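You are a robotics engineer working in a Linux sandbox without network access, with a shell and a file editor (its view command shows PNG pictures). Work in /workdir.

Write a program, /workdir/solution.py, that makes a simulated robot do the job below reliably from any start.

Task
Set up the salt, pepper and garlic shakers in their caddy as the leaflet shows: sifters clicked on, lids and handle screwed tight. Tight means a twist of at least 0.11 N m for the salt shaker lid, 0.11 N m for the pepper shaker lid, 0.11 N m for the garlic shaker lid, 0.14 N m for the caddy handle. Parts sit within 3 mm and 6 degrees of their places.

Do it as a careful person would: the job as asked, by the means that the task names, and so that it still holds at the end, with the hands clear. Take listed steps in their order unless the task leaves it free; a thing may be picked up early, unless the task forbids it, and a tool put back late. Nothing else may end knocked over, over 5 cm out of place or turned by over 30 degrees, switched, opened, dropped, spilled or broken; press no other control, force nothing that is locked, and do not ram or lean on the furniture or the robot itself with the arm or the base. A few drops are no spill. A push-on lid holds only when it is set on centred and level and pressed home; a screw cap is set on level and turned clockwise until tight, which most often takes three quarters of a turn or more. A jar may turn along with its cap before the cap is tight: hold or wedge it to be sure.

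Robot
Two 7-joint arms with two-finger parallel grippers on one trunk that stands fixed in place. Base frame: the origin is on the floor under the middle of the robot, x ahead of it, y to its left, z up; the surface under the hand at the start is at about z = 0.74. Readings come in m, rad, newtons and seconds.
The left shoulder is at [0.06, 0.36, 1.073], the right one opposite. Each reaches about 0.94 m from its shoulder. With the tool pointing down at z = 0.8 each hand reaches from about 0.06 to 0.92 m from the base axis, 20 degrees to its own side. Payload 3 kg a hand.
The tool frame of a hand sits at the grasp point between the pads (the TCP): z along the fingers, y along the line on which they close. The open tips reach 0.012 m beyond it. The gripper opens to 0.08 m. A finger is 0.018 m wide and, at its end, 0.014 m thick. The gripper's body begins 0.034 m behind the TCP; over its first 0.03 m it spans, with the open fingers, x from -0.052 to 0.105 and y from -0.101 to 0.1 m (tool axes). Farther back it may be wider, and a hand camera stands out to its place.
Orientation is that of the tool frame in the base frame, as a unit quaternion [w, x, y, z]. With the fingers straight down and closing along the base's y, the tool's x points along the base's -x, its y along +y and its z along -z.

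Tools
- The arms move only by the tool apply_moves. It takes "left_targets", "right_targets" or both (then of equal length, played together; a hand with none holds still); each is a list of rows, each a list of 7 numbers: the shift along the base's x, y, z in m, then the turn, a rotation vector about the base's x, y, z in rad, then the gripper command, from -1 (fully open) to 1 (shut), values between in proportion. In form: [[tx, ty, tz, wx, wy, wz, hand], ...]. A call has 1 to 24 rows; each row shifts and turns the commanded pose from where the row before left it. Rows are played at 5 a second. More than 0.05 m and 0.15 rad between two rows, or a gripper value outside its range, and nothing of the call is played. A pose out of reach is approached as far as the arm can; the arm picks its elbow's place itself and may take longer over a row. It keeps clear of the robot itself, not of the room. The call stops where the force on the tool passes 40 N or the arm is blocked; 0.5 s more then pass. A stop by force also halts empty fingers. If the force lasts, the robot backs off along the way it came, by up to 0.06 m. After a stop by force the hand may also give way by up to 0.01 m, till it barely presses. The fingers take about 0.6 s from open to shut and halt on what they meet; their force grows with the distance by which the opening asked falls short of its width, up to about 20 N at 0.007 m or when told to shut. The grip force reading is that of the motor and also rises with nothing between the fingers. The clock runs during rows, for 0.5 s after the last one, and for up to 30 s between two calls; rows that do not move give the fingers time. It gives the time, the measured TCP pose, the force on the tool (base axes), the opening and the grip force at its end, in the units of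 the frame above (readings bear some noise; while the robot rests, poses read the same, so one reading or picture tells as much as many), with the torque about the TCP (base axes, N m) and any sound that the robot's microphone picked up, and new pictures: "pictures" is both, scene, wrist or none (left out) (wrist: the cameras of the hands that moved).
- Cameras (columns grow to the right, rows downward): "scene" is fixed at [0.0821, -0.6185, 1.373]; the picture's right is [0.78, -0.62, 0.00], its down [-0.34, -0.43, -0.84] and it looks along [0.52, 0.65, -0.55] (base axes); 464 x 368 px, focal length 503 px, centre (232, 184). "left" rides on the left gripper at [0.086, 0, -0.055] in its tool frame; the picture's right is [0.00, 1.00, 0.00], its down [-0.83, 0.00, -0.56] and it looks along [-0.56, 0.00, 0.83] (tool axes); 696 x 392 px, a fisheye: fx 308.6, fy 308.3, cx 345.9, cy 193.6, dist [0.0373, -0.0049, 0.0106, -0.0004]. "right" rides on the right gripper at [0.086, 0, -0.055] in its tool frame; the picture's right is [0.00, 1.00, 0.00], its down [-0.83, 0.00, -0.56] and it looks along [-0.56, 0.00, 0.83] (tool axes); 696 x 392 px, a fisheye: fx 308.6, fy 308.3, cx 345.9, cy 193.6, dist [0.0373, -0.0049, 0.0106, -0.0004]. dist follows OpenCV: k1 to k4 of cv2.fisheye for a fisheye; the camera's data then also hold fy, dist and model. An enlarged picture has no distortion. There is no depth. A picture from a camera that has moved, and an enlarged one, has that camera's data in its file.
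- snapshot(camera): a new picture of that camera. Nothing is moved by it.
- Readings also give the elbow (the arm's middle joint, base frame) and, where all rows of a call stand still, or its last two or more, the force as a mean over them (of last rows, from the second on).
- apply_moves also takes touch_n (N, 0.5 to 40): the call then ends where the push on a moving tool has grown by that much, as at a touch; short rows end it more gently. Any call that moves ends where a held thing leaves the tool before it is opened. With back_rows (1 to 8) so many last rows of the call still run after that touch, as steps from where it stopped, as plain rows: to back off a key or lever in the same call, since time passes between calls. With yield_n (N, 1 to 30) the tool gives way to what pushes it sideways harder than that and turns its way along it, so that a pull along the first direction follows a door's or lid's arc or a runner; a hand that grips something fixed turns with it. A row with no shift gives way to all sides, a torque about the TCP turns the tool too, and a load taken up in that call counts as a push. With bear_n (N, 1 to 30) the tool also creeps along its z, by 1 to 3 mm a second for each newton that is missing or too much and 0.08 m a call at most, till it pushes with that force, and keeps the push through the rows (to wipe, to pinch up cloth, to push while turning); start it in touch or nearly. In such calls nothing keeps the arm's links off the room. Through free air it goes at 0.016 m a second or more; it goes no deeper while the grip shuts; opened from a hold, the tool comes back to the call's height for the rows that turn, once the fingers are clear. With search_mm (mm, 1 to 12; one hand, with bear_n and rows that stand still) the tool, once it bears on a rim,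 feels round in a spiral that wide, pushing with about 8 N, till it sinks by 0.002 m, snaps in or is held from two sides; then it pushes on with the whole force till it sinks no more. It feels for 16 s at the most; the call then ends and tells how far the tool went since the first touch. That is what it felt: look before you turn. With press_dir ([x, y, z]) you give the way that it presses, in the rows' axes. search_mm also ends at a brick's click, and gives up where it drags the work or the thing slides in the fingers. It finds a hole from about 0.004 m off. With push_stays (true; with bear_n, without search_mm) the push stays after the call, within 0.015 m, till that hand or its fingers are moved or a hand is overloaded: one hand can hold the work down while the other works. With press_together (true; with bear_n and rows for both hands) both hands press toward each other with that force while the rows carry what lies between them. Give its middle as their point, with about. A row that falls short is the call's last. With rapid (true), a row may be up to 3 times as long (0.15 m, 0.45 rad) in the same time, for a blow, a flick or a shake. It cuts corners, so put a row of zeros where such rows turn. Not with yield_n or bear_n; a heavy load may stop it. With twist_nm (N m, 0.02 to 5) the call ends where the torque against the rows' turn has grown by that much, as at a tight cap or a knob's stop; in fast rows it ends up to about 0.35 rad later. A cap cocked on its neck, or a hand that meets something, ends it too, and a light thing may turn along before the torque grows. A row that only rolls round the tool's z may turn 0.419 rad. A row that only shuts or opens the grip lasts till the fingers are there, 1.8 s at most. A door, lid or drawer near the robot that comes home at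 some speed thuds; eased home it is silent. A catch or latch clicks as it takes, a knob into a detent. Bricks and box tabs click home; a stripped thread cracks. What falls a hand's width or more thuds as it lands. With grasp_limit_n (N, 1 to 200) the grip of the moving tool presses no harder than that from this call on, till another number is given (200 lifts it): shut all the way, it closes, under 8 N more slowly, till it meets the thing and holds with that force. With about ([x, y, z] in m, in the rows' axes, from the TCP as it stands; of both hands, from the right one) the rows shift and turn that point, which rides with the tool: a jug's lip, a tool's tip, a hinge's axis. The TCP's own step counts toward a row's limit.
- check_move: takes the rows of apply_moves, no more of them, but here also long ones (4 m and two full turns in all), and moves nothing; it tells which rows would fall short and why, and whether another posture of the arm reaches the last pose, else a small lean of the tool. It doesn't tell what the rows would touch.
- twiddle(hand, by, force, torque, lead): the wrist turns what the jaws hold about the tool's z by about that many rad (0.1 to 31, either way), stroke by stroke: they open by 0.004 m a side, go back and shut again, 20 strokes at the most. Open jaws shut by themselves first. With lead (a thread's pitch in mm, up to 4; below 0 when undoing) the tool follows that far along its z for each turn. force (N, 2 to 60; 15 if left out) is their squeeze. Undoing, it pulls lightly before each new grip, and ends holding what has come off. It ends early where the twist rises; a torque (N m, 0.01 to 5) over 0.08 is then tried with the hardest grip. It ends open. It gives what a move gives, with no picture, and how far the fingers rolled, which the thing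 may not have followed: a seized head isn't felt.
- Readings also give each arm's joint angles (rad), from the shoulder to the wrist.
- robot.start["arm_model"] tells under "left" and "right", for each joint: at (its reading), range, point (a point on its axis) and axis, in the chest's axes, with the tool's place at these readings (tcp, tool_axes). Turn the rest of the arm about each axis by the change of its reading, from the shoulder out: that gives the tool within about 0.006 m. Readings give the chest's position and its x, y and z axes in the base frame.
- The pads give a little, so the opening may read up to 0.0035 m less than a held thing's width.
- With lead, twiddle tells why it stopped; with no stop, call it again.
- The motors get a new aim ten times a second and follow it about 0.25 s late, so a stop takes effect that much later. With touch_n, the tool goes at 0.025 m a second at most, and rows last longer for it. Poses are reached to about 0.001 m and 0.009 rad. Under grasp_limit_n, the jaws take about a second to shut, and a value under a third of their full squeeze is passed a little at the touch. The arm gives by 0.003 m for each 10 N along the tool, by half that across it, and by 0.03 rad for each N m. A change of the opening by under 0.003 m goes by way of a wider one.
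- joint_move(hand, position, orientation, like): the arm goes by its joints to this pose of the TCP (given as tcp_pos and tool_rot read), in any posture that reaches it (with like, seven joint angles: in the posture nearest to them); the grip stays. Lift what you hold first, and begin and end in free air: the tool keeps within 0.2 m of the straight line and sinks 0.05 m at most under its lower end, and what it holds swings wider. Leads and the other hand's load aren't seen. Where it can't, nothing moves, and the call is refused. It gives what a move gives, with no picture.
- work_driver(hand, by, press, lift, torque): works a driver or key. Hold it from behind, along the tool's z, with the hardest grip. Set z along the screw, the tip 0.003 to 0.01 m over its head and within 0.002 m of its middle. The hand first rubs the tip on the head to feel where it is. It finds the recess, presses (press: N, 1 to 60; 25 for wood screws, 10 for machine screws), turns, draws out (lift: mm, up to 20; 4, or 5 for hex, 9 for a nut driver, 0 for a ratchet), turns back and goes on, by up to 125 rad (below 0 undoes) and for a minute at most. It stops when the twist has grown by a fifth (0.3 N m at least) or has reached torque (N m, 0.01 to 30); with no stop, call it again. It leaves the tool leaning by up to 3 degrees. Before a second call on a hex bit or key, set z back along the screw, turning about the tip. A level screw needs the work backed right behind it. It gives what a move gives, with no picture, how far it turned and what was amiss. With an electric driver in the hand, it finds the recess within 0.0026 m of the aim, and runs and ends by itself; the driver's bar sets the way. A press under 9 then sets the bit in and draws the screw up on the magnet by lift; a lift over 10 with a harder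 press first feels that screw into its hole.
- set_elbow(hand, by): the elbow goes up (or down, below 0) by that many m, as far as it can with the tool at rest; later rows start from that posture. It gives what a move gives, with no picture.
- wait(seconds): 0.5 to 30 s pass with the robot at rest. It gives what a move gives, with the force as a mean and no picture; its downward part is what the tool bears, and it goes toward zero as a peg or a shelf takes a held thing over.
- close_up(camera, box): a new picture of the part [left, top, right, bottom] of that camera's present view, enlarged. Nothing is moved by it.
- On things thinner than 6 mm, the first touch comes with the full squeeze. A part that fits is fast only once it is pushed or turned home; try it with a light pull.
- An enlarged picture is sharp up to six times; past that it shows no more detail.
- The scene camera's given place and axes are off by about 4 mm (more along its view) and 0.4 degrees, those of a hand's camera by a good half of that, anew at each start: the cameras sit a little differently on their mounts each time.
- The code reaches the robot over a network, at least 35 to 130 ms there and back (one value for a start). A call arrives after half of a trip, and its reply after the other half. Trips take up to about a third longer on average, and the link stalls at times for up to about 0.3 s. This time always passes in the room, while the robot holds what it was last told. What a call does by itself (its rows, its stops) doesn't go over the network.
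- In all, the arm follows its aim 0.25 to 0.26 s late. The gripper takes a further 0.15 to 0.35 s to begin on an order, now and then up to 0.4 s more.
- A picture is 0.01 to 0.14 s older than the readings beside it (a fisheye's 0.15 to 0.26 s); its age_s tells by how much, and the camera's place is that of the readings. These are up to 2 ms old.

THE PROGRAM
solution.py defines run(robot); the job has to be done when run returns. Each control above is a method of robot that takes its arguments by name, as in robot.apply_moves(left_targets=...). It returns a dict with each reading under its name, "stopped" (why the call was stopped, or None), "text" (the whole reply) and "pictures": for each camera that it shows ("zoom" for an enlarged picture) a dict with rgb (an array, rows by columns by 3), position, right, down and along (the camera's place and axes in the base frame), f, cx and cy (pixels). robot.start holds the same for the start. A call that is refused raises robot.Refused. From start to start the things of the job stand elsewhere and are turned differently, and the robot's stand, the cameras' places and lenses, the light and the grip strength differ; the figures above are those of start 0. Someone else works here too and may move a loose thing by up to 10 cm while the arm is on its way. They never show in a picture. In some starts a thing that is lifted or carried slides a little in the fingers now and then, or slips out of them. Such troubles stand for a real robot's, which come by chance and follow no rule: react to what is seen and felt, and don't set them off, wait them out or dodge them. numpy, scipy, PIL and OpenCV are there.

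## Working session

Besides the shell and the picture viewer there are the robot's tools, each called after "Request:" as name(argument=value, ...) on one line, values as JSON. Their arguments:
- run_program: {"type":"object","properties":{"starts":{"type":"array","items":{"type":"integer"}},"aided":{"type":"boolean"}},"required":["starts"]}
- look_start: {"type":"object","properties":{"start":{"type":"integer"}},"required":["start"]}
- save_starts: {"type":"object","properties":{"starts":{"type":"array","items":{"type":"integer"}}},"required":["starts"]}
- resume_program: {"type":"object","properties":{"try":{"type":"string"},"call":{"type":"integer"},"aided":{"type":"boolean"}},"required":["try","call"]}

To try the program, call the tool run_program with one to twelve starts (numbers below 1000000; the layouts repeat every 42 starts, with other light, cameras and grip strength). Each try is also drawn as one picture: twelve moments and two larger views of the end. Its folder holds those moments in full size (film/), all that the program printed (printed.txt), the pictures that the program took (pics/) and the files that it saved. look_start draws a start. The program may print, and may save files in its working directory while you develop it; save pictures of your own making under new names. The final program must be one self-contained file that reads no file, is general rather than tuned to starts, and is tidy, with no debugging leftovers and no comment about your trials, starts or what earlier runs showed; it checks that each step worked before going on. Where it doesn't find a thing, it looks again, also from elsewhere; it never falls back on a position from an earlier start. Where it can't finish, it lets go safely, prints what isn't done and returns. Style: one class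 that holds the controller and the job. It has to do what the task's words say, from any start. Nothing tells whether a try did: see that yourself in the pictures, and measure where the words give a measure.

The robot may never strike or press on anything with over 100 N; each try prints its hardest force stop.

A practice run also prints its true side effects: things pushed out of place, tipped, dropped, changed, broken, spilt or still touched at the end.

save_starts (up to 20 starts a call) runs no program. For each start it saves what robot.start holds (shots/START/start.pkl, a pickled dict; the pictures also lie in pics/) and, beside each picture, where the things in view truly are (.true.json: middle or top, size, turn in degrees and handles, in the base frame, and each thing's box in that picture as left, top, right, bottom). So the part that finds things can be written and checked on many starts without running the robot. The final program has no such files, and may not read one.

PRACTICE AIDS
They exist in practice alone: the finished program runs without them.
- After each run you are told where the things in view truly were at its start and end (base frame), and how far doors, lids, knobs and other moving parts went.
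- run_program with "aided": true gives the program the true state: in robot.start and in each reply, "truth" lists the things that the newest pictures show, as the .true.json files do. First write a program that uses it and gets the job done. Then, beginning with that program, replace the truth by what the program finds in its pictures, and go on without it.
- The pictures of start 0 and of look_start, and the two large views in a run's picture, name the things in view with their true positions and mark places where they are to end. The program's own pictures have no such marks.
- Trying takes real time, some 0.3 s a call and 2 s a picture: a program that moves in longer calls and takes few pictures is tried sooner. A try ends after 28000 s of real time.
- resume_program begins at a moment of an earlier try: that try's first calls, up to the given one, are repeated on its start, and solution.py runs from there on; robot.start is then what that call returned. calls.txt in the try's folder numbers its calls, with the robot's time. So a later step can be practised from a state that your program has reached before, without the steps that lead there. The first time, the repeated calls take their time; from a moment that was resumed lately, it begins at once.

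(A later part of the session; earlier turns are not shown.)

```bash
cd /workdir && cat src/p4_arm.py && cat src/p3_survey.py
```

```text
# ---------------------------------------------------------------- the arms

DOWN = np.diag([-1.0, 1.0, -1.0])
REACH = 0.715
TWIST = 2.72


def tool(position, yaw=0.0, lean=0.0):
    """A tool pose. At yaw 0 the camera is on the robot's side; a positive lean lifts it."""
    return frame(turn(UP * yaw) @ DOWN @ turn([0, lean, 0]), position)


def leaning(pose):
    return np.pi - tilt(pose)


def backed(pose, distance):
    return moved(pose, -distance * pose[:3, 2])


def raised(pose, z):
    return moved(pose, UP * max(z - pose[2, 3], 0))


def shoulder(hand):
    return np.array([0.06, 0.36 * SIDE[hand], 1.073])


def wrist(hand, pose):
    """The wrist's centre, which sits off the tool's axis on the side of the shoulder."""
    on_axis = place(pose, -0.207 * UP)
    toward = shoulder(hand) - on_axis
    return on_axis + 0.088 * unit(toward - pose[:3, 2] * (toward @ pose[:3, 2]))


def stretch(hand, pose):
    return np.linalg.norm(wrist(hand, pose) - shoulder(hand))


def twist(hand, pose):
    """About how far the last joint is turned from the middle of its range."""
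    x, y, _ = local(pose, shoulder(hand))
    return wrap(np.arctan2(y, x) + SIDE[hand] * np.pi / 4)


def posture(hand, pose):
    """A tool pose as its position, its lean, and its yaw as the last joint's range allows it."""
    lean = swing(-UP, pose[:3, 2])
    upright = turn(-lean) @ pose[:3, :3] @ DOWN
    x, y, _ = pose[:3, 3] - shoulder(hand)
    expected = np.arctan2(y, x) - SIDE[hand] * np.pi / 4 + twist(hand, pose)
    return np.r_[pose[:3, 3], lean, expected + wrap(np.arctan2(upright[1, 0], upright[0, 0]) - expected)]


def path(hand, start, goal, step):
    """Poses a row apart, from start to goal, that stay within the arm's reach and twist."""
    a, b = posture(hand, start), posture(hand, goal)
    count = int(np.ceil(max(np.linalg.norm((b - a)[:3]) / step, np.linalg.norm((b - a)[3:]) / 0.13, 1e-6)))
    poses = []
    for p in np.linspace(a, b, count + 1)[1:]:
        pose = frame(turn(p[3:6]) @ turn(UP * p[6]) @ DOWN, p[:3])
        excess = max(stretch(hand, pose) - REACH - 0.001, 0)
        poses.append(moved(pose, excess * unit((shoulder(hand) - p[:3]) * [1, 1, 0])))
    return poses


def skin(block, spacing):
    """Points on the faces of a block with eight corners."""
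    corners = block.reshape(2, 2, 2, 3)
    sizes = [np.linalg.norm(block[k] - block[0]) for k in (4, 2, 1)]
    steps = np.array(list(product(*(np.linspace(0, 1, int(size / spacing) + 2) for size in sizes))))
    steps = steps[(steps % 1 == 0).any(1)]
    return np.einsum('na,nb,nc,abcd->nd', *np.stack([1 - steps.T, steps.T], -1), corners)


@cache
def hand_points(opening):
    """Points on the hand, those on the pads first."""
    spacings = (8, 8, 12, 12, 17, 15, 15, 20, 40)
    return np.vstack([skin(block, spacing * MM) for block, spacing in zip(gripper_blocks(opening), spacings)])


PAD_POINTS = 2 * len(skin(gripper_blocks(0)[0], 8 * MM))
WRIST_POINTS = 0.075 * np.vstack([-UP, *(ring(12) * np.cos(a) - UP * np.sin(a) for a in (0, 0.45, 0.9))])


def grasps(kind, lean):
    """The tool's poses in a part's frame for a grasp at this lean to the part's axis, each with a cost."""
    at = lambda height, back=0: backed(tool(UP * height * MM, 0, lean), back * MM)
    along = np.cos(lean)
    if kind == 'jar':
        return [(at(65), 0), (at(73), 3)] if along > 0.8 else [(at(65), 0), (at(46), 0), (at(28), 0.3)]
    if kind == 'handle':
        return [(at(108.5), 0)] if along > 0.85 else [(at(107, 4), 0.5 * (along < 0.5)), (at(62, 2), 6 * (along > 0.5))]
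    if abs(along) < 0.4:
        return [(at(HEIGHT[kind] / MM / 2), 0)]
    tips = 12.5 * abs(along) + 9 * abs(np.sin(lean))
    clearances = {'sifter': [(2, 0), (4, 2.5)], 'lid': [(5, 0), (14, 1.5)]}[kind]
    return [(at(tips + clear if along > 0 else HEIGHT[kind] / MM - tips - clear), cost) for clear, cost in clearances]

# ---------------------------------------------------------------- the table from above

CELL = 0.0025
CORNER = np.array([0.15, -0.7])
GRID = CORNER + CELL * np.stack(np.meshgrid(np.arange(400), np.arange(560), indexing='ij'), -1)


def cells(points):
    return np.clip(np.round((points[..., :2] - CORNER) / CELL).astype(int), 0, np.array(GRID.shape[:2]) - 1)


def from_above(views, images, z, stride=1):
    """Each view's image laid onto the plane at height z, and how far each cell of it can be trusted."""
    grid = GRID[::stride, ::stride]
    points = np.dstack([grid, np.full(grid.shape[:2], z)])
    layers, weights = [], []
    for view, image in zip(views, images):
        layers.append(sample(image, project(view, points)))
        weights.append(shows(view, points) * unit(view.eye - points)[..., 2] ** 3)
    return np.array(layers), np.array(weights, 'f4')


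def blend(layers, weights):
    return (layers * weights).sum(0) / (weights.sum(0) + 0.02)


def along_lines(image, lines, angle, cell=CELL):
    """For each cell, the image's mean over line segments (mm) turned by angle and moved there."""
    points = np.vstack([np.linspace(a, b, int(np.linalg.norm(np.subtract(a, b))) + 1) for a, b in lines])
    steps = np.round(points @ turn(UP * angle)[:2, :2].T * MM / cell).astype(int)
    half = np.abs(steps).max(0)
    kernel = np.zeros(2 * half + 1, 'f4')
    np.add.at(kernel, tuple((steps + half).T), 1 / len(steps))
    return cv2.filter2D(image.astype('f4'), -1, kernel, borderType=cv2.BORDER_CONSTANT)


def strongest(scores, angles, level=TABLE):
    """The best of a stack of score maps, one for each angle, and the pose that it stands for."""
    k, i, j = np.unravel_index(np.argmax(scores), np.shape(scores))
    return scores[k][i, j], frame(turn(UP * angles[k]), [*GRID[i, j], level])


def find_leaflet(views):
    """The leaflet's blocks, from the line on which its white sheet meets the table."""
    white = []
    for view in views:
        a, b, light = chroma(view.rgb)
        white.append(((np.hypot(a, b) < 0.15) & (light > np.median(light) - 0.5)).astype('f4'))
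    paper = blend(*from_above(views, white, TABLE))
    angles = np.radians(np.arange(-30, 31, 1.5))
    sheet = [((x, -205), (x, 205)) for x in (4, 10)]
    around = [((x, -205), (x, 205)) for x in (-4, -10)] + [((4, y), (12, y)) for y in range(-260, 261) if abs(y) > 230]
    score, pose = strongest([along_lines(paper, sheet, a) - along_lines(paper, around, a) for a in angles], angles)
    if score < 0.3:
        return []
    wedge = [(x, y, z) for x, z in ((-2, 0), (133, 266), (200, 266), (200, 0)) for y in (-211, 211)]
    return [place(pose, np.array(wedge) * MM)]


def find_boards(views):
    """The blocks of the two boards and of the rails at their far ends."""
    layers, weights = from_above(views, [chroma(view.rgb)[2] for view in views], TABLE + BOARD)
    slopes = np.array([np.gradient(layer) for layer in layers])
    angles = np.radians(np.arange(-24, 25, 1.5))
    sharp = []
    for angle in angles:
        turned_slopes = np.einsum('ab,vahw->bvhw', turn(UP * angle)[:2, :2].astype('f4'), slopes)
        ridge = np.abs(turned_slopes) - np.abs(turned_slopes[::-1])
        sharp.append([blend(np.clip(part / 0.05, 0, 1), weights) for part in ridge])
    slabs, rails, free = [], [], 1
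    for half in (100, 65):
        scores = [free * (along_lines(across, [((x, -half), (x, half)) for x in (-135, 135)], angle) * half
                          + along_lines(along, [((-135, y), (135, y)) for y in (-half, half)], angle) * 135)
                  for angle, (across, along) in zip(angles, sharp)]
        score, pose = strongest(scores, angles)
        if score > 0.3 * (135 + half):
            slabs.append(place(pose, box((-135, 135), (-half, half), (0, 9))))
            rails.append(place(pose, box((122, 136), (-half, half), (0, 39))))
            if half == 100:
                rails.append(place(pose, drum(4, 0, 19) + [0.075, -0.072, 0]))
            free = np.linalg.norm(GRID - pose[:2, 3], axis=2) > 0.2
    return slabs, rails


def cloth_heights(views):
    """How high the towel and the shirt may reach over each cell, carved from their silhouettes."""
    masks = []
    for view in views:
        a, b, _ = chroma(view.rgb)
        cloth = ((a < -0.15) & (np.abs(b) < 0.16)) | ((a > 0.31) & (b < -0.42))
        cloth = cv2.morphologyEx(cv2.medianBlur(cloth.astype('u1'), 3), cv2.MORPH_CLOSE, np.ones((7, 7)))
        masks.append(cloth.astype('f4'))
    heights, solid = 0, True
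    for z in np.arange(0.005, 0.11, 0.01):
        solid = solid & (blend(*from_above(views, masks, TABLE + z, 2)) > (0.5 if z < 0.01 else 0.8))
        if z < 0.01:
            _, labels, stats, _ = cv2.connectedComponentsWithStats(solid.astype('u1'))
            solid &= stats[labels, cv2.CC_STAT_AREA] * (2 * CELL) ** 2 > 0.002
        heights = heights + 0.01 * solid
    return TABLE + np.kron(heights, np.ones((2, 2)))


# ---------------------------------------------------------------- finding parts

def patches(view, colour):
    """The middles and the long axes' ends of the patches of a colour, in pixels."""
    mask = (tints(view.rgb)[..., colour] > 0.3) & view.mask
    contours, _ = cv2.findContours(mask.astype('u1'), cv2.RETR_EXTERNAL, cv2.CHAIN_APPROX_NONE)
    return [cv2.convexHull(contour)[:, 0].astype(float) for contour in contours if cv2.contourArea(contour) > 20]


def footprint(view, hull, z):
    """The middle, long direction, length and width of a patch that lies at height z."""
    centre, size, degrees = cv2.minAreaRect((on_level(view, hull, z)[:, :2] / MM).astype('f4'))
    angle = np.radians(degrees + 90 * (size[1] > size[0]))
    return np.array([*centre, z / MM]) * MM, angle, max(size) * MM, min(size) * MM


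def through(pose, point, target):
    """The pose, shifted so that its own point comes to lie at target."""
    return moved(pose, target - place(pose, point))


def colour_seeds(view, kind, colour):
    """Rough poses of a part, one or more for each patch of its colour."""
    seeds = []
    if kind == 'caddy':
        for spice in SPICES:
            tag = np.array([POCKET[spice][0] / MM, *np.add(TAG.low, TAG.high) / 2]) * MM
            for hull in patches(view, COLOUR[spice]):
                centre, angle, length, _ = footprint(view, hull, TABLE + tag[2])
                if 0.045 < length < 0.08:
                    seeds += [through(frame(turn(UP * (angle + flip))), tag, centre) for flip in (0, np.pi)]
        return seeds
    for hull in patches(view, colour):
        if kind == 'jar':
            band = np.array([0, -LABEL.plane, (LABEL.band + LABEL.top) / 2]) * MM
            for pitch in np.radians([0, -22, 18, -90]):
                lying = resting(kind, frame(turn([pitch, 0, 0])), TABLE + 0.003)
                centre, angle, length, width = footprint(view, hull, place(lying, band)[2])
                for flip in (0, np.pi):
                    pose = through(frame(turn(UP * (angle + flip))) @ lying, band, centre)
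                    if 0.022 < length < 0.06 and width < 0.03 and local(pose, view.eye)[1] < -0.03:
                        seeds.append(pose)
        else:
            centre, _, length, width = footprint(view, hull, TABLE + 0.004 + HEIGHT[kind] * 0.6)
            if 0.025 < length < 0.085 and width > 0.014:
                seeds.append(through(np.eye(4), UP * HEIGHT[kind] * 0.6, centre))
    return seeds


def brownness(view):
    """How much each pixel looks like the handle's dark wood beside the table's."""
    a, b, light = chroma(view.rgb)
    size = 2 * int(view.focal[0] / 10) + 1
    around = cv2.medianBlur(np.clip(light * 45, 0, 255).astype('u1'), size) / 45
    warm = np.clip((a - 0.12) / 0.08, 0, 1) * np.clip((0.7 - a) / 0.1, 0, 1) * np.clip((-b - 0.08) / 0.08, 0, 1)
    return (warm * np.clip((around - light) / 0.6 + (a + b + 0.06) / 0.25, 0, 1)).astype('f4')


def handle_seeds(views, count=4):
    """Rough poses of the handle: brown columns and brown bars on the table."""
    images = [brownness(view) for view in views]
    levels = [blend(*from_above(views, images, TABLE + z, 2)) for z in np.arange(0.018, 0.12, 0.02)]
    angles = np.arange(12) * np.pi / 12
    ridge = lambda image: image - cv2.blur(image, (11, 11))
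    scores = [np.mean([ridge(level) for level in levels], 0)]
    scores += [along_lines(ridge(levels[0]), [((-50, 0), (50, 0))], angle, 2 * CELL) for angle in angles]
    seeds = []
    for stack in (np.array(scores[:1]), np.array(scores[1:])):
        for _ in range(count):
            k, i, j = np.unravel_index(stack.argmax(), stack.shape)
            spot = np.array([*GRID[2 * i, 2 * j], TABLE + 0.002])
            stack[:, max(i - 5, 0):i + 6, max(j - 5, 0):j + 6] = -1
            if len(stack) == 1:
                seeds.append(frame(position=spot))
                continue
            for flip, shift in product((0, np.pi), (0.048, 0.06, 0.072)):
                pose = frame(turn(UP * (angles[k] + flip)) @ turn([0, np.pi / 2, 0]))
                seeds.append(through(pose, UP * shift, spot + UP * 0.013))
    return seeds


def upside_down(kind, pose):
    """The pose turned over, so that the part's outline stays much as it was."""
    pivot = (LABEL.band + LABEL.top) / 2 * MM if kind == 'jar' else HEIGHT[kind] / 2
    return turned(pose, pose[:3, 0] * np.pi, place(pose, UP * pivot))


def greyness(views, pose):
    """The share of a jar's faces, below their coloured bands, that shows as paper or salt or pepper."""
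    face = box(np.linspace(-16, 16, 7), [-LABEL.plane], np.linspace(10, 52, 12))
    grey = [0]
    for view in views:
        for quarter in facing_quarters(local(pose, view.eye), 0.4):
            points = place(pose, face @ quarter.T)
            a, b, _ = chroma(sample(view.rgb, project(view, points)[None])[0])
            grey += list(np.hypot(a, b)[shows(view, points)] < 0.13)
    return np.mean(grey)


def hover(kind, pose):
    """How far a part's lowest point lies outside the range of the table's and the boards' tops."""
    lowest = TABLE + pose[2, 3] - resting(kind, pose)[2, 3]
    return max(TABLE - lowest, lowest - TABLE - BOARD, 0)


def alike(kind, a, b):
    axis = 0 if kind == 'caddy' else 2
    return np.linalg.norm(middle(kind, a) - middle(kind, b)) < 0.004 and a[:3, axis] @ b[:3, axis] > 0.99


def best_fit(views, part, seeds, reaches, others):
    """The fits of a part from each of the seeds, as pairs of a score and a pose, the best first."""
    found, tried = [], []
    spread = LEVEL if part.kind == 'caddy' else LOOSE
    for seed in seeds:
        if any(alike(part.kind, seed, pose) for pose in tried):
            continue
        pose, support = fit(views, part.kind, part.colour, seed, reaches, others, spread)
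        if part.kind == 'jar' and abs(pose[2, 2]) < 0.6 and support > 0.2:
            pose = max(pose, upside_down('jar', pose), key=lambda option: greyness(views, option))
        tried += [seed, pose]
        found.append((support * np.interp(hover(part.kind, pose), [0.004, 0.015], [1, 0.6]), pose))
    return sorted(found, key=lambda entry: -entry[0])


def variants(kind, pose):
    """The pose and those that an outline may be mistaken for."""
    if kind not in ('sifter', 'lid'):
        return [pose]
    level = through(np.eye(4), UP * HEIGHT[kind] / 2, middle(kind, pose))
    return [pose, level] + [turned(level, 0.45 * axis, middle(kind, pose)) for axis in ring(5)]


def search(views, parts, known, leaflet, others):
    """Finds parts in wide views, away from the known ones. Returns triples of score, part and pose."""
    def vacant(kind, pose):
        centre = middle(kind, pose)
        return (0.25 < centre[0] < 1.05 and abs(centre[1]) < 0.66 and gaps(leaflet, centre)[0] > 0.005
                and gaps(taken, centre).min() > 0.002)

    taken, options, found = solids(known), [], []
    for part in parts:
        if part.kind == 'handle':
            seeds = handle_seeds(views)
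        else:
            seeds = [seed for view in views for seed in colour_seeds(view, part.kind, part.colour)]
        reaches = (8, 6, 4, 3, 2, 1.5)
        fits = best_fit(views, part, [seed for seed in seeds if vacant(part.kind, seed)], reaches, others)
        again = [option for _, pose in fits[:6] for option in variants(part.kind, pose)]
        fits += best_fit(views, part, again, reaches[2:], others)
        options += [(score, part, pose) for score, pose in fits if score > 0.25]
    for score, part, pose in sorted(options, key=lambda option: -option[0] - (option[1].kind == 'caddy')):
        if all(part is not other for _, other, _ in found) and vacant(part.kind, pose):
            found.append((score, part, pose))
            known = known + [place(pose, block) for block in blocks(part.kind)]
            taken = solids(known)
    return found
```

```bash
cd /workdir && sed -n 1,370p src/p5_job.py
```

```text
# ---------------------------------------------------------------- the job

OPEN, SHUT = 0.08, 0.0
CRUISE = TABLE + 0.155      # the hand and its load cross the table above this height
WIDTH = {'jar': 0.046, 'sifter': 0.035, 'lid': 0.043, 'handle': 0.030}
OVERLAP = {'jar': 0.0285, 'sifter': 0.0085, 'lid': 0.018, 'handle': 0.010}   # of a part with its seat
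THREAD = {'lid': SimpleNamespace(lead=3.0, travel=0.0044, torque=0.2, squeeze=17),
          'handle': SimpleNamespace(lead=1.25, travel=0.0035, torque=0.24, squeeze=27)}
STROKE = 1.0                # how far a leaning hand turns a thread with one grip
# Where the left hand looks over the table from, as x, y, z, yaw and lean; the right hand mirrors it.
LOOKOUTS = [[(0.42, 0.32, 1.05, 0, 0.2), (0.62, 0.35, 1.04, -1.1, 0.15), (0.62, 0.19, 1.03, 0.5, 0.3)],
            [(0.70, 0.22, 1.0, 0, -0.1), (0.45, 0.19, 1.0, 1.2, 0.1), (0.32, 0.19, 1.05, -0.5, -0.2)]]
PARKED = (0.40, 0.52, 1.05, 0, 0)
CLOSE_REACHES = (4, 3, 2, 1.2, 0.8, 0.5, 0.4)
first = itemgetter(0)


def own_side(hand, x, y, z, yaw, lean):
    return tool((x, y * SIDE[hand], z), yaw * SIDE[hand], lean)


def differ(a, b):
    """The distance and the angle between two poses."""
    return np.linalg.norm(a[:3, 3] - b[:3, 3]), np.linalg.norm(turn_vector(a[:3, :3].T @ b[:3, :3]))


def spins(kind, pose):
    """The poses that look the same as this one."""
    count = 4 if kind == 'jar' else 36
    return [pose @ frame(turn(UP * k * 2 * np.pi / count)) for k in range(count)]


def spun_like(kind, pose, other):
    """Of the poses that look the same as this one, the nearest to another."""
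    if kind in PROFILE:
        return frame(turn(swing(other[:3, 2], pose[:3, 2])) @ other[:3, :3], pose[:3, 3])
    return min(spins(kind, pose), key=lambda option: differ(option, other)[1])


def squared(kind, pose):
    """The pose of a round part, spun until its y is level."""
    if kind not in PROFILE or abs(pose[2, 2]) > 0.9999:
        return pose
    return pose @ frame(turn(UP * np.arctan2(pose[2, 1], pose[2, 0])))


def levelled(pose, about):
    return turned(pose, swing(pose[:3, 2], UP), about)


def flattened(kind, pose):
    """The nearest pose in which a part stands on an end or lies on a side."""
    pose = squared(kind, pose)
    axis = pose[:3, np.argmax(np.abs(pose[2, :3]))]
    return turned(pose, swing(axis, UP * np.sign(axis[2])), middle(kind, pose))


class Job:
    """The controller and the job. A step that goes wrong raises RuntimeError and is tried anew."""

    def __init__(self, robot):
        self.robot = robot
        self.readings = robot.start
        self.grip = dict.fromkeys(SIDE, OPEN)
        self.cameras = {}
        self.slabs, self.rails, self.leaflet, self.cloth = [], [], [], None
        self.held = self.active = None
        self.snapped = False
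        self.shunned = []
        self.caddy = self.part('caddy', 'caddy')
        jars = [self.part(f'{spice} shaker', 'jar', COLOUR[spice], self.caddy, POCKET[spice]) for spice in SPICES]
        sifters = [self.part(f'{spice} sifter', 'sifter', jar.colour, jar, UP * 0.0835)
                   for spice, jar in zip(SPICES, jars)]
        lids = [self.part(f'{spice} shaker lid', 'lid', jar.colour, jar, UP * 0.0762)
                for spice, jar in zip(SPICES, jars)]
        handle = self.part('caddy handle', 'handle', DARK, self.caddy, STUD + UP * THREAD['handle'].travel)
        self.stages = [jars, sifters, lids, [handle]]
        self.parts = [self.caddy, *jars, *sifters, *lids, handle]

    @staticmethod
    def part(name, kind, colour=DARK, base=None, seat=None):
        return SimpleNamespace(name=name, kind=kind, colour=colour, base=base, seat=seat,
                               pose=None, lost=True, mounted=False, fast=False, tries=0)

    # ------------------------------------------------------------ moving

    def tcp(self, hand):
        w, *xyz = self.readings[f'{hand}_tool_rot']
        return frame(Rotation.from_quat([*xyz, w]).as_matrix(), self.readings[f'{hand}_tcp_pos'])

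    def opening(self, hand):
        return self.readings[f'{hand}_opening']

    def note(self, reply):
        """Takes in a reply's readings and follows what is held."""
        self.readings = reply
        self.snapped |= 'snap' in str(reply.get('heard'))
        if self.held:
            hand, part = self.held.hand, self.held.part
            self.update(part, self.tcp(hand) @ self.held.pose)
            if self.opening(hand) < 0.5 * self.held.width:
                self.held, part.lost = None, True
                raise RuntimeError(f'the {part.name} slipped out of the fingers')
        return reply

    def move(self, ways, step=0.04, rest=0, **options):
        """Takes each hand through its list of poses. Returns why the move stopped early, or None."""
        rows = {}
        for hand, way in ways.items():
            poses = [self.tcp(hand)]
            for goal in way:
                poses += path(hand, poses[-1], goal, step)
            rows[hand] = [[*(b[:3, 3] - a[:3, 3]), *turn_vector(b[:3, :3] @ a[:3, :3].T)]
                          for a, b in zip(poses, poses[1:])]
        count = max(map(len, rows.values())) + rest
        targets = {f'{hand}_targets': [[*map(float, row), 1 - 2 * self.grip[hand] / OPEN]
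                                       for row in own + [[0] * 6] * (count - len(own))]
                   for hand, own in rows.items()}
        for first in range(0, count, 24):
            batch = {name: own[first:first + 24] for name, own in targets.items()}
            stopped = self.note(self.robot.apply_moves(**batch, **options))['stopped']
            if stopped:
                return stopped
        return None

    def go(self, hand, *way, **options):
        """A move that has to arrive."""
        stopped = self.move({hand: way}, **options)
        distance, angle = differ(self.tcp(hand), way[-1])
        if stopped or distance > 0.02 or angle > 0.06:
            self.shunned.append((hand, way[-1]))
            raise RuntimeError(f'the {hand} hand did not arrive: {stopped}')

    def set_grip(self, hand, opening, limit=200):
        self.grip[hand] = opening
        self.move({hand: []}, rest=1, grasp_limit_n=limit)

    def cruising(self, hand, *poses):
        """The height of the TCP at which the hand and its load, turned as in any of poses, clear everything."""
        points = np.vstack(gripper_blocks(OPEN))
        if self.held and self.held.hand == hand:
            points = np.vstack([points, place(self.held.pose, np.vstack(blocks(self.held.part.kind)))])
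        return CRUISE - min((points @ pose[2, :3]).min() for pose in poses)

    def way_to(self, hand, goal):
        """Poses that lead up and across to the goal, raised to the cruising height."""
        start = self.tcp(hand)
        z = self.cruising(hand, start, *path(hand, start, goal, 1))
        return [raised(start, z), raised(goal, z), raised(goal, self.cruising(hand, goal))]

    def come_over(self, hand, goal):
        """Brings a hand to rest above a pose, with the other one out of its way."""
        other = next(name for name in SIDE if name != hand)
        parked = own_side(other, *PARKED)
        if differ(self.tcp(other), parked)[0] > 0.03:
            self.move({other: self.way_to(other, parked)})
        self.active = hand
        self.go(hand, *self.way_to(hand, goal), rest=2)

    # ------------------------------------------------------------ looking

    def view(self, hand, picture):
        tcp, camera = self.tcp(hand), self.cameras[hand]
        fingers = [place(tcp, block) for block in gripper_blocks(self.opening(hand))[:5]]
        return make_view(picture, camera.gains, tcp @ camera.mount, fingers)

    def wide_view(self, hand):
        return self.view(hand, self.robot.snapshot(camera=hand)['pictures'][hand])

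    def close_view(self, hand, *parts):
        lens = self.cameras[hand].lens
        lens.pose = self.tcp(hand) @ self.cameras[hand].mount
        pixels = project(lens, np.vstack([block for part in parts for block in self.blocks_of(part)]))
        size = np.array(lens.mask.shape[::-1])
        half = int(np.clip(np.ptp(pixels, axis=0).max() / 2 + 30, 55, size[1] / 2 - 1))
        centre = np.clip((pixels.min(0) + pixels.max(0)) / 2, half, size - half).astype(int)
        reply = self.robot.close_up(camera=hand, box=[*map(int, centre - half), *map(int, centre + half)])
        return self.view(hand, reply['pictures']['zoom'])

    def calibrate(self, hand, pictures):
        """Finds a camera's colour cast from the wood, and its mount from the open fingers' pads."""
        gains = white_balance(pictures)
        views = [make_view(picture, gains, MOUNT) for picture in pictures]
        pads, support = fit(views, 'pads', DARK, np.eye(4), (5, 4, 3, 2, 1, 0.7, 0.5, 0.5), spread=[0.002] * 6)
        mount = np.linalg.inv(pads) @ MOUNT if support > 0.4 else MOUNT
        self.cameras[hand] = SimpleNamespace(gains=gains, mount=mount, lens=views[0])

    def survey(self, lookouts):
        """Looks over the table with both hands and finds all loose things."""
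        self.grip = dict.fromkeys(SIDE, OPEN)
        shots = []
        for lookout in lookouts:
            self.move({hand: self.way_to(hand, own_side(hand, *lookout)) for hand in SIDE}, rest=3)
            shots += [(hand, self.readings, self.robot.snapshot(camera=hand)['pictures'][hand]) for hand in SIDE]
        for hand in SIDE.keys() - self.cameras.keys():
            self.calibrate(hand, [picture for name, _, picture in shots if name == hand])
        views = []
        for hand, self.readings, picture in shots:
            views.append(self.view(hand, picture))
        if self.cloth is None:
            self.leaflet = find_leaflet(views)
            self.slabs, self.rails = find_boards(views)
            self.cloth = cloth_heights(views)
        self.find(views, [part for part in self.parts if not part.mounted], 0.3)

    def find(self, views, parts, least):
        """Seeks parts in wide views, and takes what is found with more than the least support."""
        placed = [part for part in self.parts if not part.lost and not any(self.rests_on(part, p) for p in parts)]
        known = [block for part in placed for block in self.blocks_of(part)]
        others = solids(self.leaflet + self.rails + known)
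        for support, part, pose in search(views, parts, known, solids(self.leaflet), others):
            if support > least:
                self.update(part, self.settled(part, views, pose, (4, 3, 2, 1.5), others))

    def glance(self, hand):
        """Checks the loose things in a hand's wide view, and follows those that have moved."""
        view = self.wide_view(hand)
        loose = [part for part in self.parts if not part.mounted and not (self.held and self.held.part is part)]
        for part in loose:
            if not part.lost:
                others = self.hiding(part)
                points = place(part.pose, outline(part.kind, part.colour, view, part.pose)[:, :3])
                if (shows(view, points) & ~hidden(others, view.eye, points)).sum() > 0.7 * len(points):
                    part.lost = fit([view], part.kind, part.colour, part.pose, (4, 3, 2, 1.5), others)[1] < 0.28
        if any(part.lost for part in loose):
            self.find([view], [part for part in loose if part.lost], 0.5)

    def inspect(self, part, views):
        """Measures a loose part in close views."""
        others, reaches = self.hiding(part), (8, 6, *CLOSE_REACHES)
        pose = best_fit(views, part, variants(part.kind, part.pose), reaches, others)[0][1]
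        pose = self.settled(part, views, pose, CLOSE_REACHES, others)
        if fit(views, part.kind, part.colour, pose, CLOSE_REACHES[-1:], others)[1] < 0.5:
            part.lost = True
            raise RuntimeError(f'the {part.name} is not where it was')
        self.update(part, spun_like(part.kind, pose, part.pose))

    def measure(self, part, view):
        """Measures the caddy, or a shaker in it, in a close view."""
        spread = LEVEL if part is self.caddy else (0.003, 0.003, 0.002, 0.004, 0.004, 0.1)
        start = levelled(part.pose, middle(part.kind, part.pose))
        pose, support = fit([view], part.kind, part.colour, start, CLOSE_REACHES, self.hiding(part), spread)
        if support < 0.35:
            self.caddy.lost = part.lost = True
            part.mounted = part.fast = False
            raise RuntimeError(f'the {part.name} is not where it was')
        self.update(part, pose)

    def measure_held(self):
        """Measures how the held part sits in the fingers. Tells whether it could be made out."""
        hand, part = self.held.hand, self.held.part
        view, tcp = self.close_view(hand, part), self.tcp(hand)
        spread = (0.005, 0.002, 0.005, 0.05, 0.2, 0.05)
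        seeds = [moved(turned(part.pose, tcp[:3, 1] * angle, tcp[:3, 3]), -UP * sag)
                 for sag in (0, 0.007, 0.014, 0.021) for angle in (0, -0.25, 0.25, -0.55, 0.55)]
        pose, support = max((fit([view], part.kind, part.colour, seed, (6, *CLOSE_REACHES), spread=spread,
                                 axes=tcp[:3, :3]) for seed in seeds), key=lambda result: result[1])
        if support > 0.42:
            self.held.pose = np.linalg.inv(tcp) @ pose
            self.update(part, pose)
        return support > 0.42

    # ------------------------------------------------------------ what is where

    def rests_on(self, part, base):
        return part is base or (part.mounted and self.rests_on(part.base, base))

    def level_under(self, part, point):
        """The height of the table, a board or the caddy's pockets under a point."""
        spot = np.array([*point[:2], TABLE + 0.001])
        if part is not self.caddy and gaps(solids(self.blocks_of(self.caddy)), spot).min() < 0:
            return TABLE + POCKET['salt'][2]
        return TABLE + BOARD * (gaps(solids(self.slabs), spot).min() < 0.002)

    def settled(self, part, views, pose, reaches, others):
        """The pose, or one near it that fits about as well and in which the part rests flat."""
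        flat = resting(part.kind, flattened(part.kind, pose), self.level_under(part, middle(part.kind, pose)))
        flat, support = fit(views, part.kind, part.colour, flat, reaches, others, FLAT)
        free = fit(views, part.kind, part.colour, pose, reaches[-1:], others)[1]
        return flat if support > free - 0.04 else pose

    def update(self, base, pose):
        """Gives a part a new pose; what is mounted on it goes along."""
        for part in self.parts:
            if part is not base and self.rests_on(part, base):
                part.pose = pose @ np.linalg.inv(base.pose) @ part.pose
        base.pose, base.lost = pose, False

    @staticmethod
    def blocks_of(part):
        return [] if part.pose is None else [place(part.pose, block) for block in blocks(part.kind)]

    def around(self, part):
        """The blocks of everything but this part, the boards and the table."""
        return self.leaflet + self.rails + [block for other in self.parts if other is not part
                                            for block in self.blocks_of(other)]

    def hiding(self, part):
        return solids(self.around(part))

    def seat(self, part):
        """The pose of a part that has been set on its base, but not yet screwed."""
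        position = place(part.base.pose, part.seat)
        return frame(levelled(part.base.pose, position)[:3, :3], position)

    def misfit(self, part):
        """How far a part is beside its seat, how far above it, and how much it leans."""
        offset = middle(part.kind, part.pose) - middle(part.kind, self.seat(part))
        return np.hypot(*offset[:2]), offset[2], tilt(part.pose)

    def note_seated(self, part):
        """Notes whether a part, as last seen, sits on its base."""
        beside, above, lean = self.misfit(part)
        part.mounted = beside < 0.004 and -0.007 < above < 0.003 and lean < 0.1
        part.fast = part.mounted and (part.kind == 'jar' or part.kind == 'sifter' and self.snapped)

    # ------------------------------------------------------------ planning

    def room(self, part, near):
        """The solids near a point. Those that the fingers have to come close to count for less."""
        floor = [box((0, 2000), (-1000, 1000), (0, TABLE / MM))] + self.slabs
        if not self.held and np.linalg.norm(near - middle(part.kind, part.pose)) < 0.001:
            floor += self.blocks_of(part)
        things = self.leaflet + [block for block in self.around(part)
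                                 if np.linalg.norm(block.mean(0)[:2] - near[:2]) < 0.36]
        room = solids(floor + things)
        room.margins = np.array([0.0015] * len(floor) + [0.005] * len(things))
        return room

    def crowding(self, hand, poses, opening, room):
        """How near a hand's poses bring it to things, and how deep into cloth."""
        points = np.array([np.vstack([place(pose, hand_points(opening)), wrist(hand, pose) + WRIST_POINTS])
                           for pose in poses])
        gap = gaps(room, points).min((0, 1))
        rows, columns = np.moveaxis(cells(points), -1, 0)
        sunk = np.where(self.cloth[rows, columns] > TABLE, self.cloth[rows, columns] - points[..., 2], 0).clip(0)
        return (4 * np.exp(-gap.clip(0) / room.margins).sum() + 4000 * (-gap).clip(0).sum()
                + 200 * sunk[:, :PAD_POINTS].max() + 150 * sunk.max())

    def cost(self, hand, poses, opening, room):
        """How bad a hand's poses are: near the arm's limits, crowded, tried in vain, or a long way round."""
        lean, wound = leaning(poses[0]), abs(twist(hand, poses[0]))
        spans = [stretch(hand, pose) for pose in poses]
        if lean > 0.95 or wound > TWIST or max(spans) > REACH or min(spans) < 0.27:
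            return np.inf
        vain = sum(name == hand and np.less(differ(raised(pose, 2), raised(poses[0], 2)), (0.06, 0.4)).all()
                   for name, pose in self.shunned)
        effort = 0.5 * min(differ(self.tcp(hand), poses[0])[1], 0.6) + 0.5 * (hand != self.active)
        return (self.crowding(hand, poses, opening, room) + 3 * vain + effort + 0.02 * wound ** 4 + lean ** 2
                + np.interp(max(spans), [0.27, 0.4, 0.6, 0.69, REACH], [2, 0, 0, 0.4, 1.5]))

    def grasp_cost(self, hand, part, pose, grasp, room):
        """The cost of a grasp (the tool's pose in the part's frame), with that of a blocked view."""
        tcp = pose @ grasp
        cost = self.cost(hand, [backed(tcp, d) for d in (0, 0.025, 0.07)], self.jaws(part), room)
        if np.isfinite(cost):
            eye = place(backed(tcp, 0.07), MOUNT[:3, 3])
            cost += 4 * hidden(room.hiding, eye, place(pose, np.vstack(blocks(part.kind)))).mean()
        return cost

    @staticmethod
    def jaws(part):
        return WIDTH[part.kind] + 0.009

    def best_release(self, hand, part, grasp, goals):
        """The cost and the tool pose for putting a part down at the best of goals, with this grasp."""
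        options = [(extra + self.cost(hand, [pose @ grasp], self.jaws(part), room), pose @ grasp)
                   for extra, room, poses in goals for pose in poses]
```

```bash
cd /workdir && sed -n 370,720p src/p5_job.py
```

```text
                   for extra, room, poses in goals for pose in poses]
        return min(options, key=first, default=(np.inf, None))

    def seat_goals(self, part):
        seat = self.seat(part)
        return [(0, self.room(part, seat[:3, 3]), spins(part.kind, seat))]

    def free_spots(self, part, radius):
        """A few places on the bare table, far from other things and near the caddy."""
        spots = box(np.arange(380, 760, 20), np.arange(-460, 461, 20), [TABLE / MM])
        bare = cv2.distanceTransform((self.cloth <= TABLE).astype('u1'), cv2.DIST_L2, 3) * CELL
        free = np.minimum(gaps(solids(self.slabs + self.around(part)), spots + UP * 0.004).min(1),
                          bare[tuple(cells(spots).T)])
        merit = free.clip(0, 0.1) - 0.1 * np.linalg.norm(spots - self.caddy.pose[:3, 3], axis=1)
        chosen = []
        for k in np.argsort(-merit):
            if free[k] > radius and all(np.linalg.norm(spots[k] - spot) > 0.09 for spot in chosen):
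                chosen.append(spots[k])
        return chosen[:5]

    def standing_goals(self, part):
        return [(0, self.room(part, spot), spins('lid', frame(position=spot))[::3])
                for spot in self.free_spots(part, 0.045)]

    def lying_goals(self, part):
        """Places to lay a part down at, each with the cost of the grasp that would stand it up there."""
        goals = []
        lying = frame(turn([0, np.pi / 2, 0]))
        for spot in self.free_spots(part, HEIGHT[part.kind] / 2 + 0.015):
            room = self.room(part, spot)
            room.hiding = self.hiding(part)
            for heading in np.arange(8) * np.pi / 4:
                pose = frame(turn(UP * heading)) @ lying
                pose = resting(part.kind, through(pose, UP * HEIGHT[part.kind] / 2, spot))
                extra = min(self.grasp_cost(hand, part, option, grasps(part.kind, 0.8)[0][0], room)
                            for hand in SIDE for option in spins('jar', pose))
                goals += [(extra, room, spins('jar', pose))] * bool(extra < 8)
        return goals

    def plan(self, part):
        """The best hand and grasp for a loose part, and the method that gives the goals to take it to."""
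        part.pose = squared(part.kind, part.pose)
        room = self.room(part, middle(part.kind, part.pose))
        room.hiding = self.hiding(part)
        leans = sorted(np.radians(np.arange(-172.5, 181, 7.5)), key=abs)
        askew = lambda lean, weight: (0.5 + weight * min(lean ** 2, 1)) * (lean != 0)
        seats = self.seat_goals(part)
        seating = min(askew(lean, 14) + self.best_release(hand, part, grasps(part.kind, lean)[0][0], seats)[0]
                      for lean in leans[:7] for hand in SIDE)
        routes = [(0, 14, self.seat_goals), (seating + 2.5, 1, self.standing_goals)]
        if abs(part.pose[2, 2]) < 0.7:
            routes.append((seating + 7, 1, self.lying_goals))

        @cache
        def picks(hand, lean):
            options = [sorted(((extra + self.grasp_cost(hand, part, part.pose, spin @ grasp, room), spin @ grasp)
                               for spin in spins(part.kind, np.eye(4))), key=first)
                       for grasp, extra in grasps(part.kind, lean)]
            return [option[0] for option in options]

        best = (50, None, None, None)
        for detour, weight, route in routes:
            goals = route(part) if detour < best[0] else []
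            for lean, hand in product(leans if goals else [], SIDE):
                bias = detour + askew(lean, weight)
                for cost, grasp in picks(hand, lean) if bias < best[0] else []:
                    if bias + cost < best[0]:
                        cost += bias + self.best_release(hand, part, grasp, goals)[0]
                        best = min(best, (cost, hand, grasp, route), key=first)
        if best[1] is None:
            raise RuntimeError(f'there is no way to grasp the {part.name}')
        return best[1:]

    def plan_fastening(self, part, pose):
        """The best hand and grasp for a part on its seat: upright, or leaning if it is too far for that."""
        room = self.room(part, middle(part.kind, part.pose))
        for lean in np.radians([0, 12, 17, 22, 27, 32]):
            sweep = np.array([-0.5, 0, 0.5]) * STROKE if lean and part.kind in THREAD else [0]
            worst = lambda hand, grasp: max(
                self.cost(hand, [pose @ frame(turn(UP * angle)) @ grasp], self.jaws(part), room) for angle in sweep)
            options = [spin @ grasps(part.kind, lean)[0][0] for spin in spins(part.kind, np.eye(4))]
            cost, hand, grasp = min(((worst(hand, grasp), hand, grasp) for hand in SIDE for grasp in options), key=first)
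            if cost < 30:
                return hand, grasp
        raise RuntimeError(f'the {part.name} is out of reach')

    # ------------------------------------------------------------ steps

    def approach(self, part):
        """Brings the best hand just above a loose part and measures it. Returns the plan for the part."""
        plan, views = self.plan(part), []
        for _ in range(4):
            hand, grasp, _ = plan
            self.grip[hand] = self.jaws(part)
            self.come_over(hand, backed(part.pose @ grasp, 0.07))
            before = middle(part.kind, part.pose)
            self.glance(hand)
            views.append(self.close_view(hand, part))
            self.inspect(part, views[-1:])
            if np.linalg.norm(middle(part.kind, part.pose) - before) > 0.005:
                del views[:-1]
            elif views[1:]:
                self.inspect(part, views)
            plan = self.plan(part)
            over = raised(backed(part.pose @ plan[1], 0.07), self.tcp(hand)[2, 3])
            if plan[0] == hand and np.less(differ(self.tcp(hand), over), (0.025, 0.28)).all():
                self.go(hand, over, backed(part.pose @ plan[1], 0.07), rest=2)
                self.inspect(part, [*views, self.close_view(hand, part)])
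                return plan
        raise RuntimeError(f'the {part.name} looks different from each side')

    def pick(self, hand, part, grasp):
        self.reach_for(hand, part, part.pose @ grasp)
        self.set_grip(hand, SHUT)
        tcp = self.tcp(hand)
        if not 0.012 < self.opening(hand) < WIDTH[part.kind] + 0.003:
            self.shunned.append((hand, tcp))
            raise RuntimeError(f'the fingers did not close on the {part.name}')
        self.held = SimpleNamespace(hand=hand, part=part, pose=np.linalg.inv(tcp) @ part.pose,
                                    width=self.opening(hand), origin=tcp)
        self.go(hand, moved(tcp, UP * 0.03), step=0.015)

    def reach_for(self, hand, part, tcp):
        """Slides the open fingers along a part until they are at tcp."""
        for way in ([backed(tcp, 0.06), backed(tcp, 0.008)], [tcp]):
            stopped = self.move({hand: way}, touch_n=5)
            if stopped and differ(self.tcp(hand), tcp)[0] > 0.003:
                self.shunned.append((hand, tcp))
                raise RuntimeError(f'the fingers met something beside the {part.name}')

    def put(self, route):
        """Takes the held part to the best of its goals and lets it go there."""
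        hand, part = self.held.hand, self.held.part
        seating = route == self.seat_goals
        release = None
        for _ in range(8):
            if release is None:
                cost, release = self.best_release(hand, part, np.linalg.inv(self.held.pose), route(part))
                if cost > 30:
                    raise RuntimeError(f'there is no room to put the {part.name} down')
                goal = release @ self.held.pose
                self.come_over(hand, release)
            self.glance(hand)
            seen = self.measure_held()
            if not seen and route != self.lying_goals:
                raise RuntimeError(f'the {part.name} cannot be made out in the fingers')
            if seating:
                self.measure(part.base, self.close_view(hand, part.base))
                goal = self.seat(part) if part.kind in PROFILE else spun_like(part.kind, self.seat(part), goal)
            if part.kind in PROFILE:
                goal = spun_like(part.kind, goal, release @ self.held.pose)
            corrected = goal @ np.linalg.inv(self.held.pose)
            if not np.less(differ(corrected, release), (0.012, 0.2)).all():
                release = None
            elif self.lower(hand, part, corrected, OVERLAP[part.kind] * seating) or not seen:
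                self.let_go()
                return
            else:
                self.go(hand, raised(self.tcp(hand), self.cruising(hand, corrected)), rest=2)
        raise RuntimeError(f'the {part.name} does not go into its place')

    def lower(self, hand, part, release, overlap):
        """Lowers the held part until it bears. Tells whether it came down all the way."""
        above = lambda height: moved(release, UP * height)
        self.go(hand, raised(release, self.tcp(hand)[2, 3]), above(overlap + 0.018), step=0.03)
        if not self.move({hand: [above(overlap + 0.005)]}, touch_n=4):
            self.move({hand: [above(overlap + 0.003), above(-0.004)]}, touch_n=3.5)
        short = self.tcp(hand)[2, 3] - release[2, 3]
        if part.kind == 'sifter' and short < overlap - 0.002 and not self.snapped:
            self.move({hand: [moved(self.tcp(hand), UP * -(short + 0.004))]}, touch_n=10)
            short = self.tcp(hand)[2, 3] - release[2, 3]
        return short < 0.003 or self.snapped

    def let_go(self):
        """Opens the fingers as far as there is room, so that nothing clings to them, and rises."""
        hand, part = self.held.hand, self.held.part
        room = self.room(part, middle(part.kind, part.pose))
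        self.held = None
        self.set_grip(hand, min(self.jaws(part) + np.array([0, 0.004, 0.008, 0.012]),
                                key=lambda opening: self.crowding(hand, [self.tcp(hand)], opening, room) - 250 * opening))
        self.rise(hand)

    def rise(self, hand):
        tcp = self.tcp(hand)
        self.move({hand: [raised(moved(tcp, UP * 0.055), self.cruising(hand, tcp))]}, step=0.025, rest=2)

    def check_seated(self, hand, part):
        """Looks at a part that has been put on its base, and notes whether it sits there."""
        view = self.close_view(hand, part, *[part.base] * (part.base is not self.caddy))
        if part.base is not self.caddy:
            self.measure(part.base, view)
        lean = 0.004 if part.kind == 'jar' else 0.05
        start = levelled(part.pose, middle(part.kind, part.pose))
        pose, support = fit([view], part.kind, part.colour, start, CLOSE_REACHES, self.hiding(part),
                            (0.004, 0.004, 0.004, lean, lean, 0.1))
        if support < 0.4:
            part.lost, part.mounted = True, False
            raise RuntimeError(f'the {part.name} is not where it was put')
        self.update(part, pose)
        self.note_seated(part)

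    def carry(self, part):
        """Takes a loose part to its seat, or to a place from which it can be taken there."""
        hand, grasp, route = self.approach(part)
        self.note_seated(part)
        if part.mounted:
            self.rise(hand)
            return
        self.pick(hand, part, grasp)
        self.put(route)
        if route == self.seat_goals:
            self.check_seated(hand, part)

    def fasten(self, part):
        """Clicks a sifter on, or screws a lid or the handle tight, once it sits on its base."""
        travel = THREAD[part.kind].travel if part.kind in THREAD else 0
        sunk = UP * np.clip(self.misfit(part)[1], -travel, 0)
        hand, grasp = self.plan_fastening(part, moved(self.seat(part), sunk))
        like = self.seat(part)
        tcp = lambda: moved(spun_like(part.kind, self.seat(part), like), sunk) @ grasp
        self.grip[hand] = self.jaws(part) if travel else 0.01
        self.come_over(hand, backed(tcp(), 0.06))
        self.glance(hand)
        self.measure(part.base, self.close_view(hand, part.base))
        if travel:
            self.reach_for(hand, part, tcp())
            done = (self.twiddle if leaning(tcp()) < 0.1 else self.stroke)(hand, part, tcp())
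        else:
            done = self.press(hand, moved(tcp(), UP * (HEIGHT[part.kind] - 0.002)))
        self.rise(hand)
        part.pose = moved(self.seat(part), UP * -travel / 2)
        self.check_seated(hand, part)
        part.fast = done and part.mounted and (self.snapped and not travel or self.misfit(part)[1] < 0.001 - travel * 0.7)

    def press(self, hand, tcp):
        """Pushes down with the fingertips, which are to meet a sifter's top at tcp."""
        self.go(hand, raised(tcp, self.tcp(hand)[2, 3]), moved(tcp, UP * 0.01))
        self.move({hand: [moved(tcp, UP * -0.008)]}, touch_n=12)
        if not self.snapped:
            self.move({hand: [moved(self.tcp(hand), UP * -0.005)]}, touch_n=12)
        return True

    def twiddle(self, hand, part, _):
        """Turns a thread with the upright hand. Tells whether it has become tight."""
        thread = THREAD[part.kind]
        for _ in range(3):
            reply = self.note(self.robot.twiddle(hand=hand, by=12, force=15, torque=thread.torque, lead=thread.lead))
            if reply['stopped']:
                break
        self.grip[hand] = self.opening(hand)
        return 'torque asked for' in (reply['stopped'] or '')

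    def stroke(self, hand, part, tcp):
        """Turns a thread with a leaning hand, which swings about the part's axis. Tells whether it has become tight."""
        thread = THREAD[part.kind]
        sink = UP * -thread.lead * MM / (2 * np.pi)
        at = lambda angle: turned(tcp, -UP * (angle - STROKE / 2), tcp[:3, 3])
        angle, halts = STROKE / 2, 0
        for _ in range(30):
            self.go(hand, *[at(a) for a in np.linspace(angle, 0, 9)[1:]])
            self.set_grip(hand, SHUT, thread.squeeze)
            way = [moved(at(a), sink * a) for a in np.linspace(0, STROKE, 17)[1:]]
            stopped = self.move({hand: way}, twist_nm=thread.torque)
            angle = differ(self.tcp(hand), at(0))[1]
            self.set_grip(hand, self.jaws(part) + 0.004)
            halts = halts + 1 if stopped and (angle < 0.4 or not halts) else 0
            if halts == 2:
                return True
            tcp = moved(tcp, sink * angle)
        return False

    def look_for(self, part):
        """Looks for a part from above its last place, and then from all round."""
        if part.pose is not None:
            x, y, _ = middle(part.kind, part.pose)
            hand = 'left' if y > 0 else 'right'
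            self.come_over(hand, tool((np.clip(x - 0.08, 0.35, 0.68), y, TABLE + 0.26)))
            self.glance(hand)
        for lookouts in LOOKOUTS:
            if part.lost:
                self.survey(lookouts)
        if part.lost:
            raise RuntimeError(f'the {part.name} is nowhere to be seen')

    def put_back(self):
        """Stands the held part on the table, or else lowers it where it was taken from."""
        try:
            self.rise(self.held.hand)
            self.put(self.standing_goals)
        except RuntimeError:
            if self.held:
                hand, part, origin = self.held.hand, self.held.part, self.held.origin
                self.move({hand: [*self.way_to(hand, origin), moved(origin, UP * 0.04)]})
                self.move({hand: [moved(origin, UP * -0.005)]}, touch_n=3)
                self.let_go()
                part.lost = True

    def withdraw(self):
        """After a setback: puts down what is held and takes the hands up."""
        while self.held:
            with suppress(RuntimeError):
                self.put_back()
        for hand in SIDE:
            tcp = self.tcp(hand)
            if self.grip[hand] == SHUT:
                self.set_grip(hand, min(self.opening(hand) + 0.012, OPEN))
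            if tcp[2, 3] < self.cruising(hand, tcp) - 0.005:
                self.move({hand: [backed(tcp, 0.04)]}, step=0.02)
                self.rise(hand)

    def pending(self):
        """The parts that are not yet fast, in the leaflet's order. Of a kind, the one for a far pocket is first."""
        order = -1 if self.caddy.pose is not None and self.caddy.pose[0, 0] > 0.5 else 1
        return [part for stage in self.stages for part in stage[::order] if not part.fast]

    def advance(self, part):
        """Takes the next step with a part."""
        self.snapped = False
        for thing in (self.caddy, part):
            if thing.lost:
                self.look_for(thing)
        (self.fasten if part.mounted else self.carry)(part)

    def run(self):
        self.survey(LOOKOUTS[0])
        trouble = None
        while self.pending() and self.pending()[0].tries < 14:
            part = self.pending()[0]
            part.tries += 1
            try:
                self.advance(part)
            except (RuntimeError, self.robot.Refused) as setback:
                trouble = setback
                self.withdraw()
        self.move({hand: self.way_to(hand, own_side(hand, *PARKED)) for hand in SIDE})
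        if self.pending():
            print(f"Not done: {', '.join(part.name for part in self.pending())}. Last setback: {trouble}.")
        else:
            print('The shakers are in the caddy, the sifters are on, and the lids and the handle are tight.')


def run(robot):
    Job(robot).run()
```

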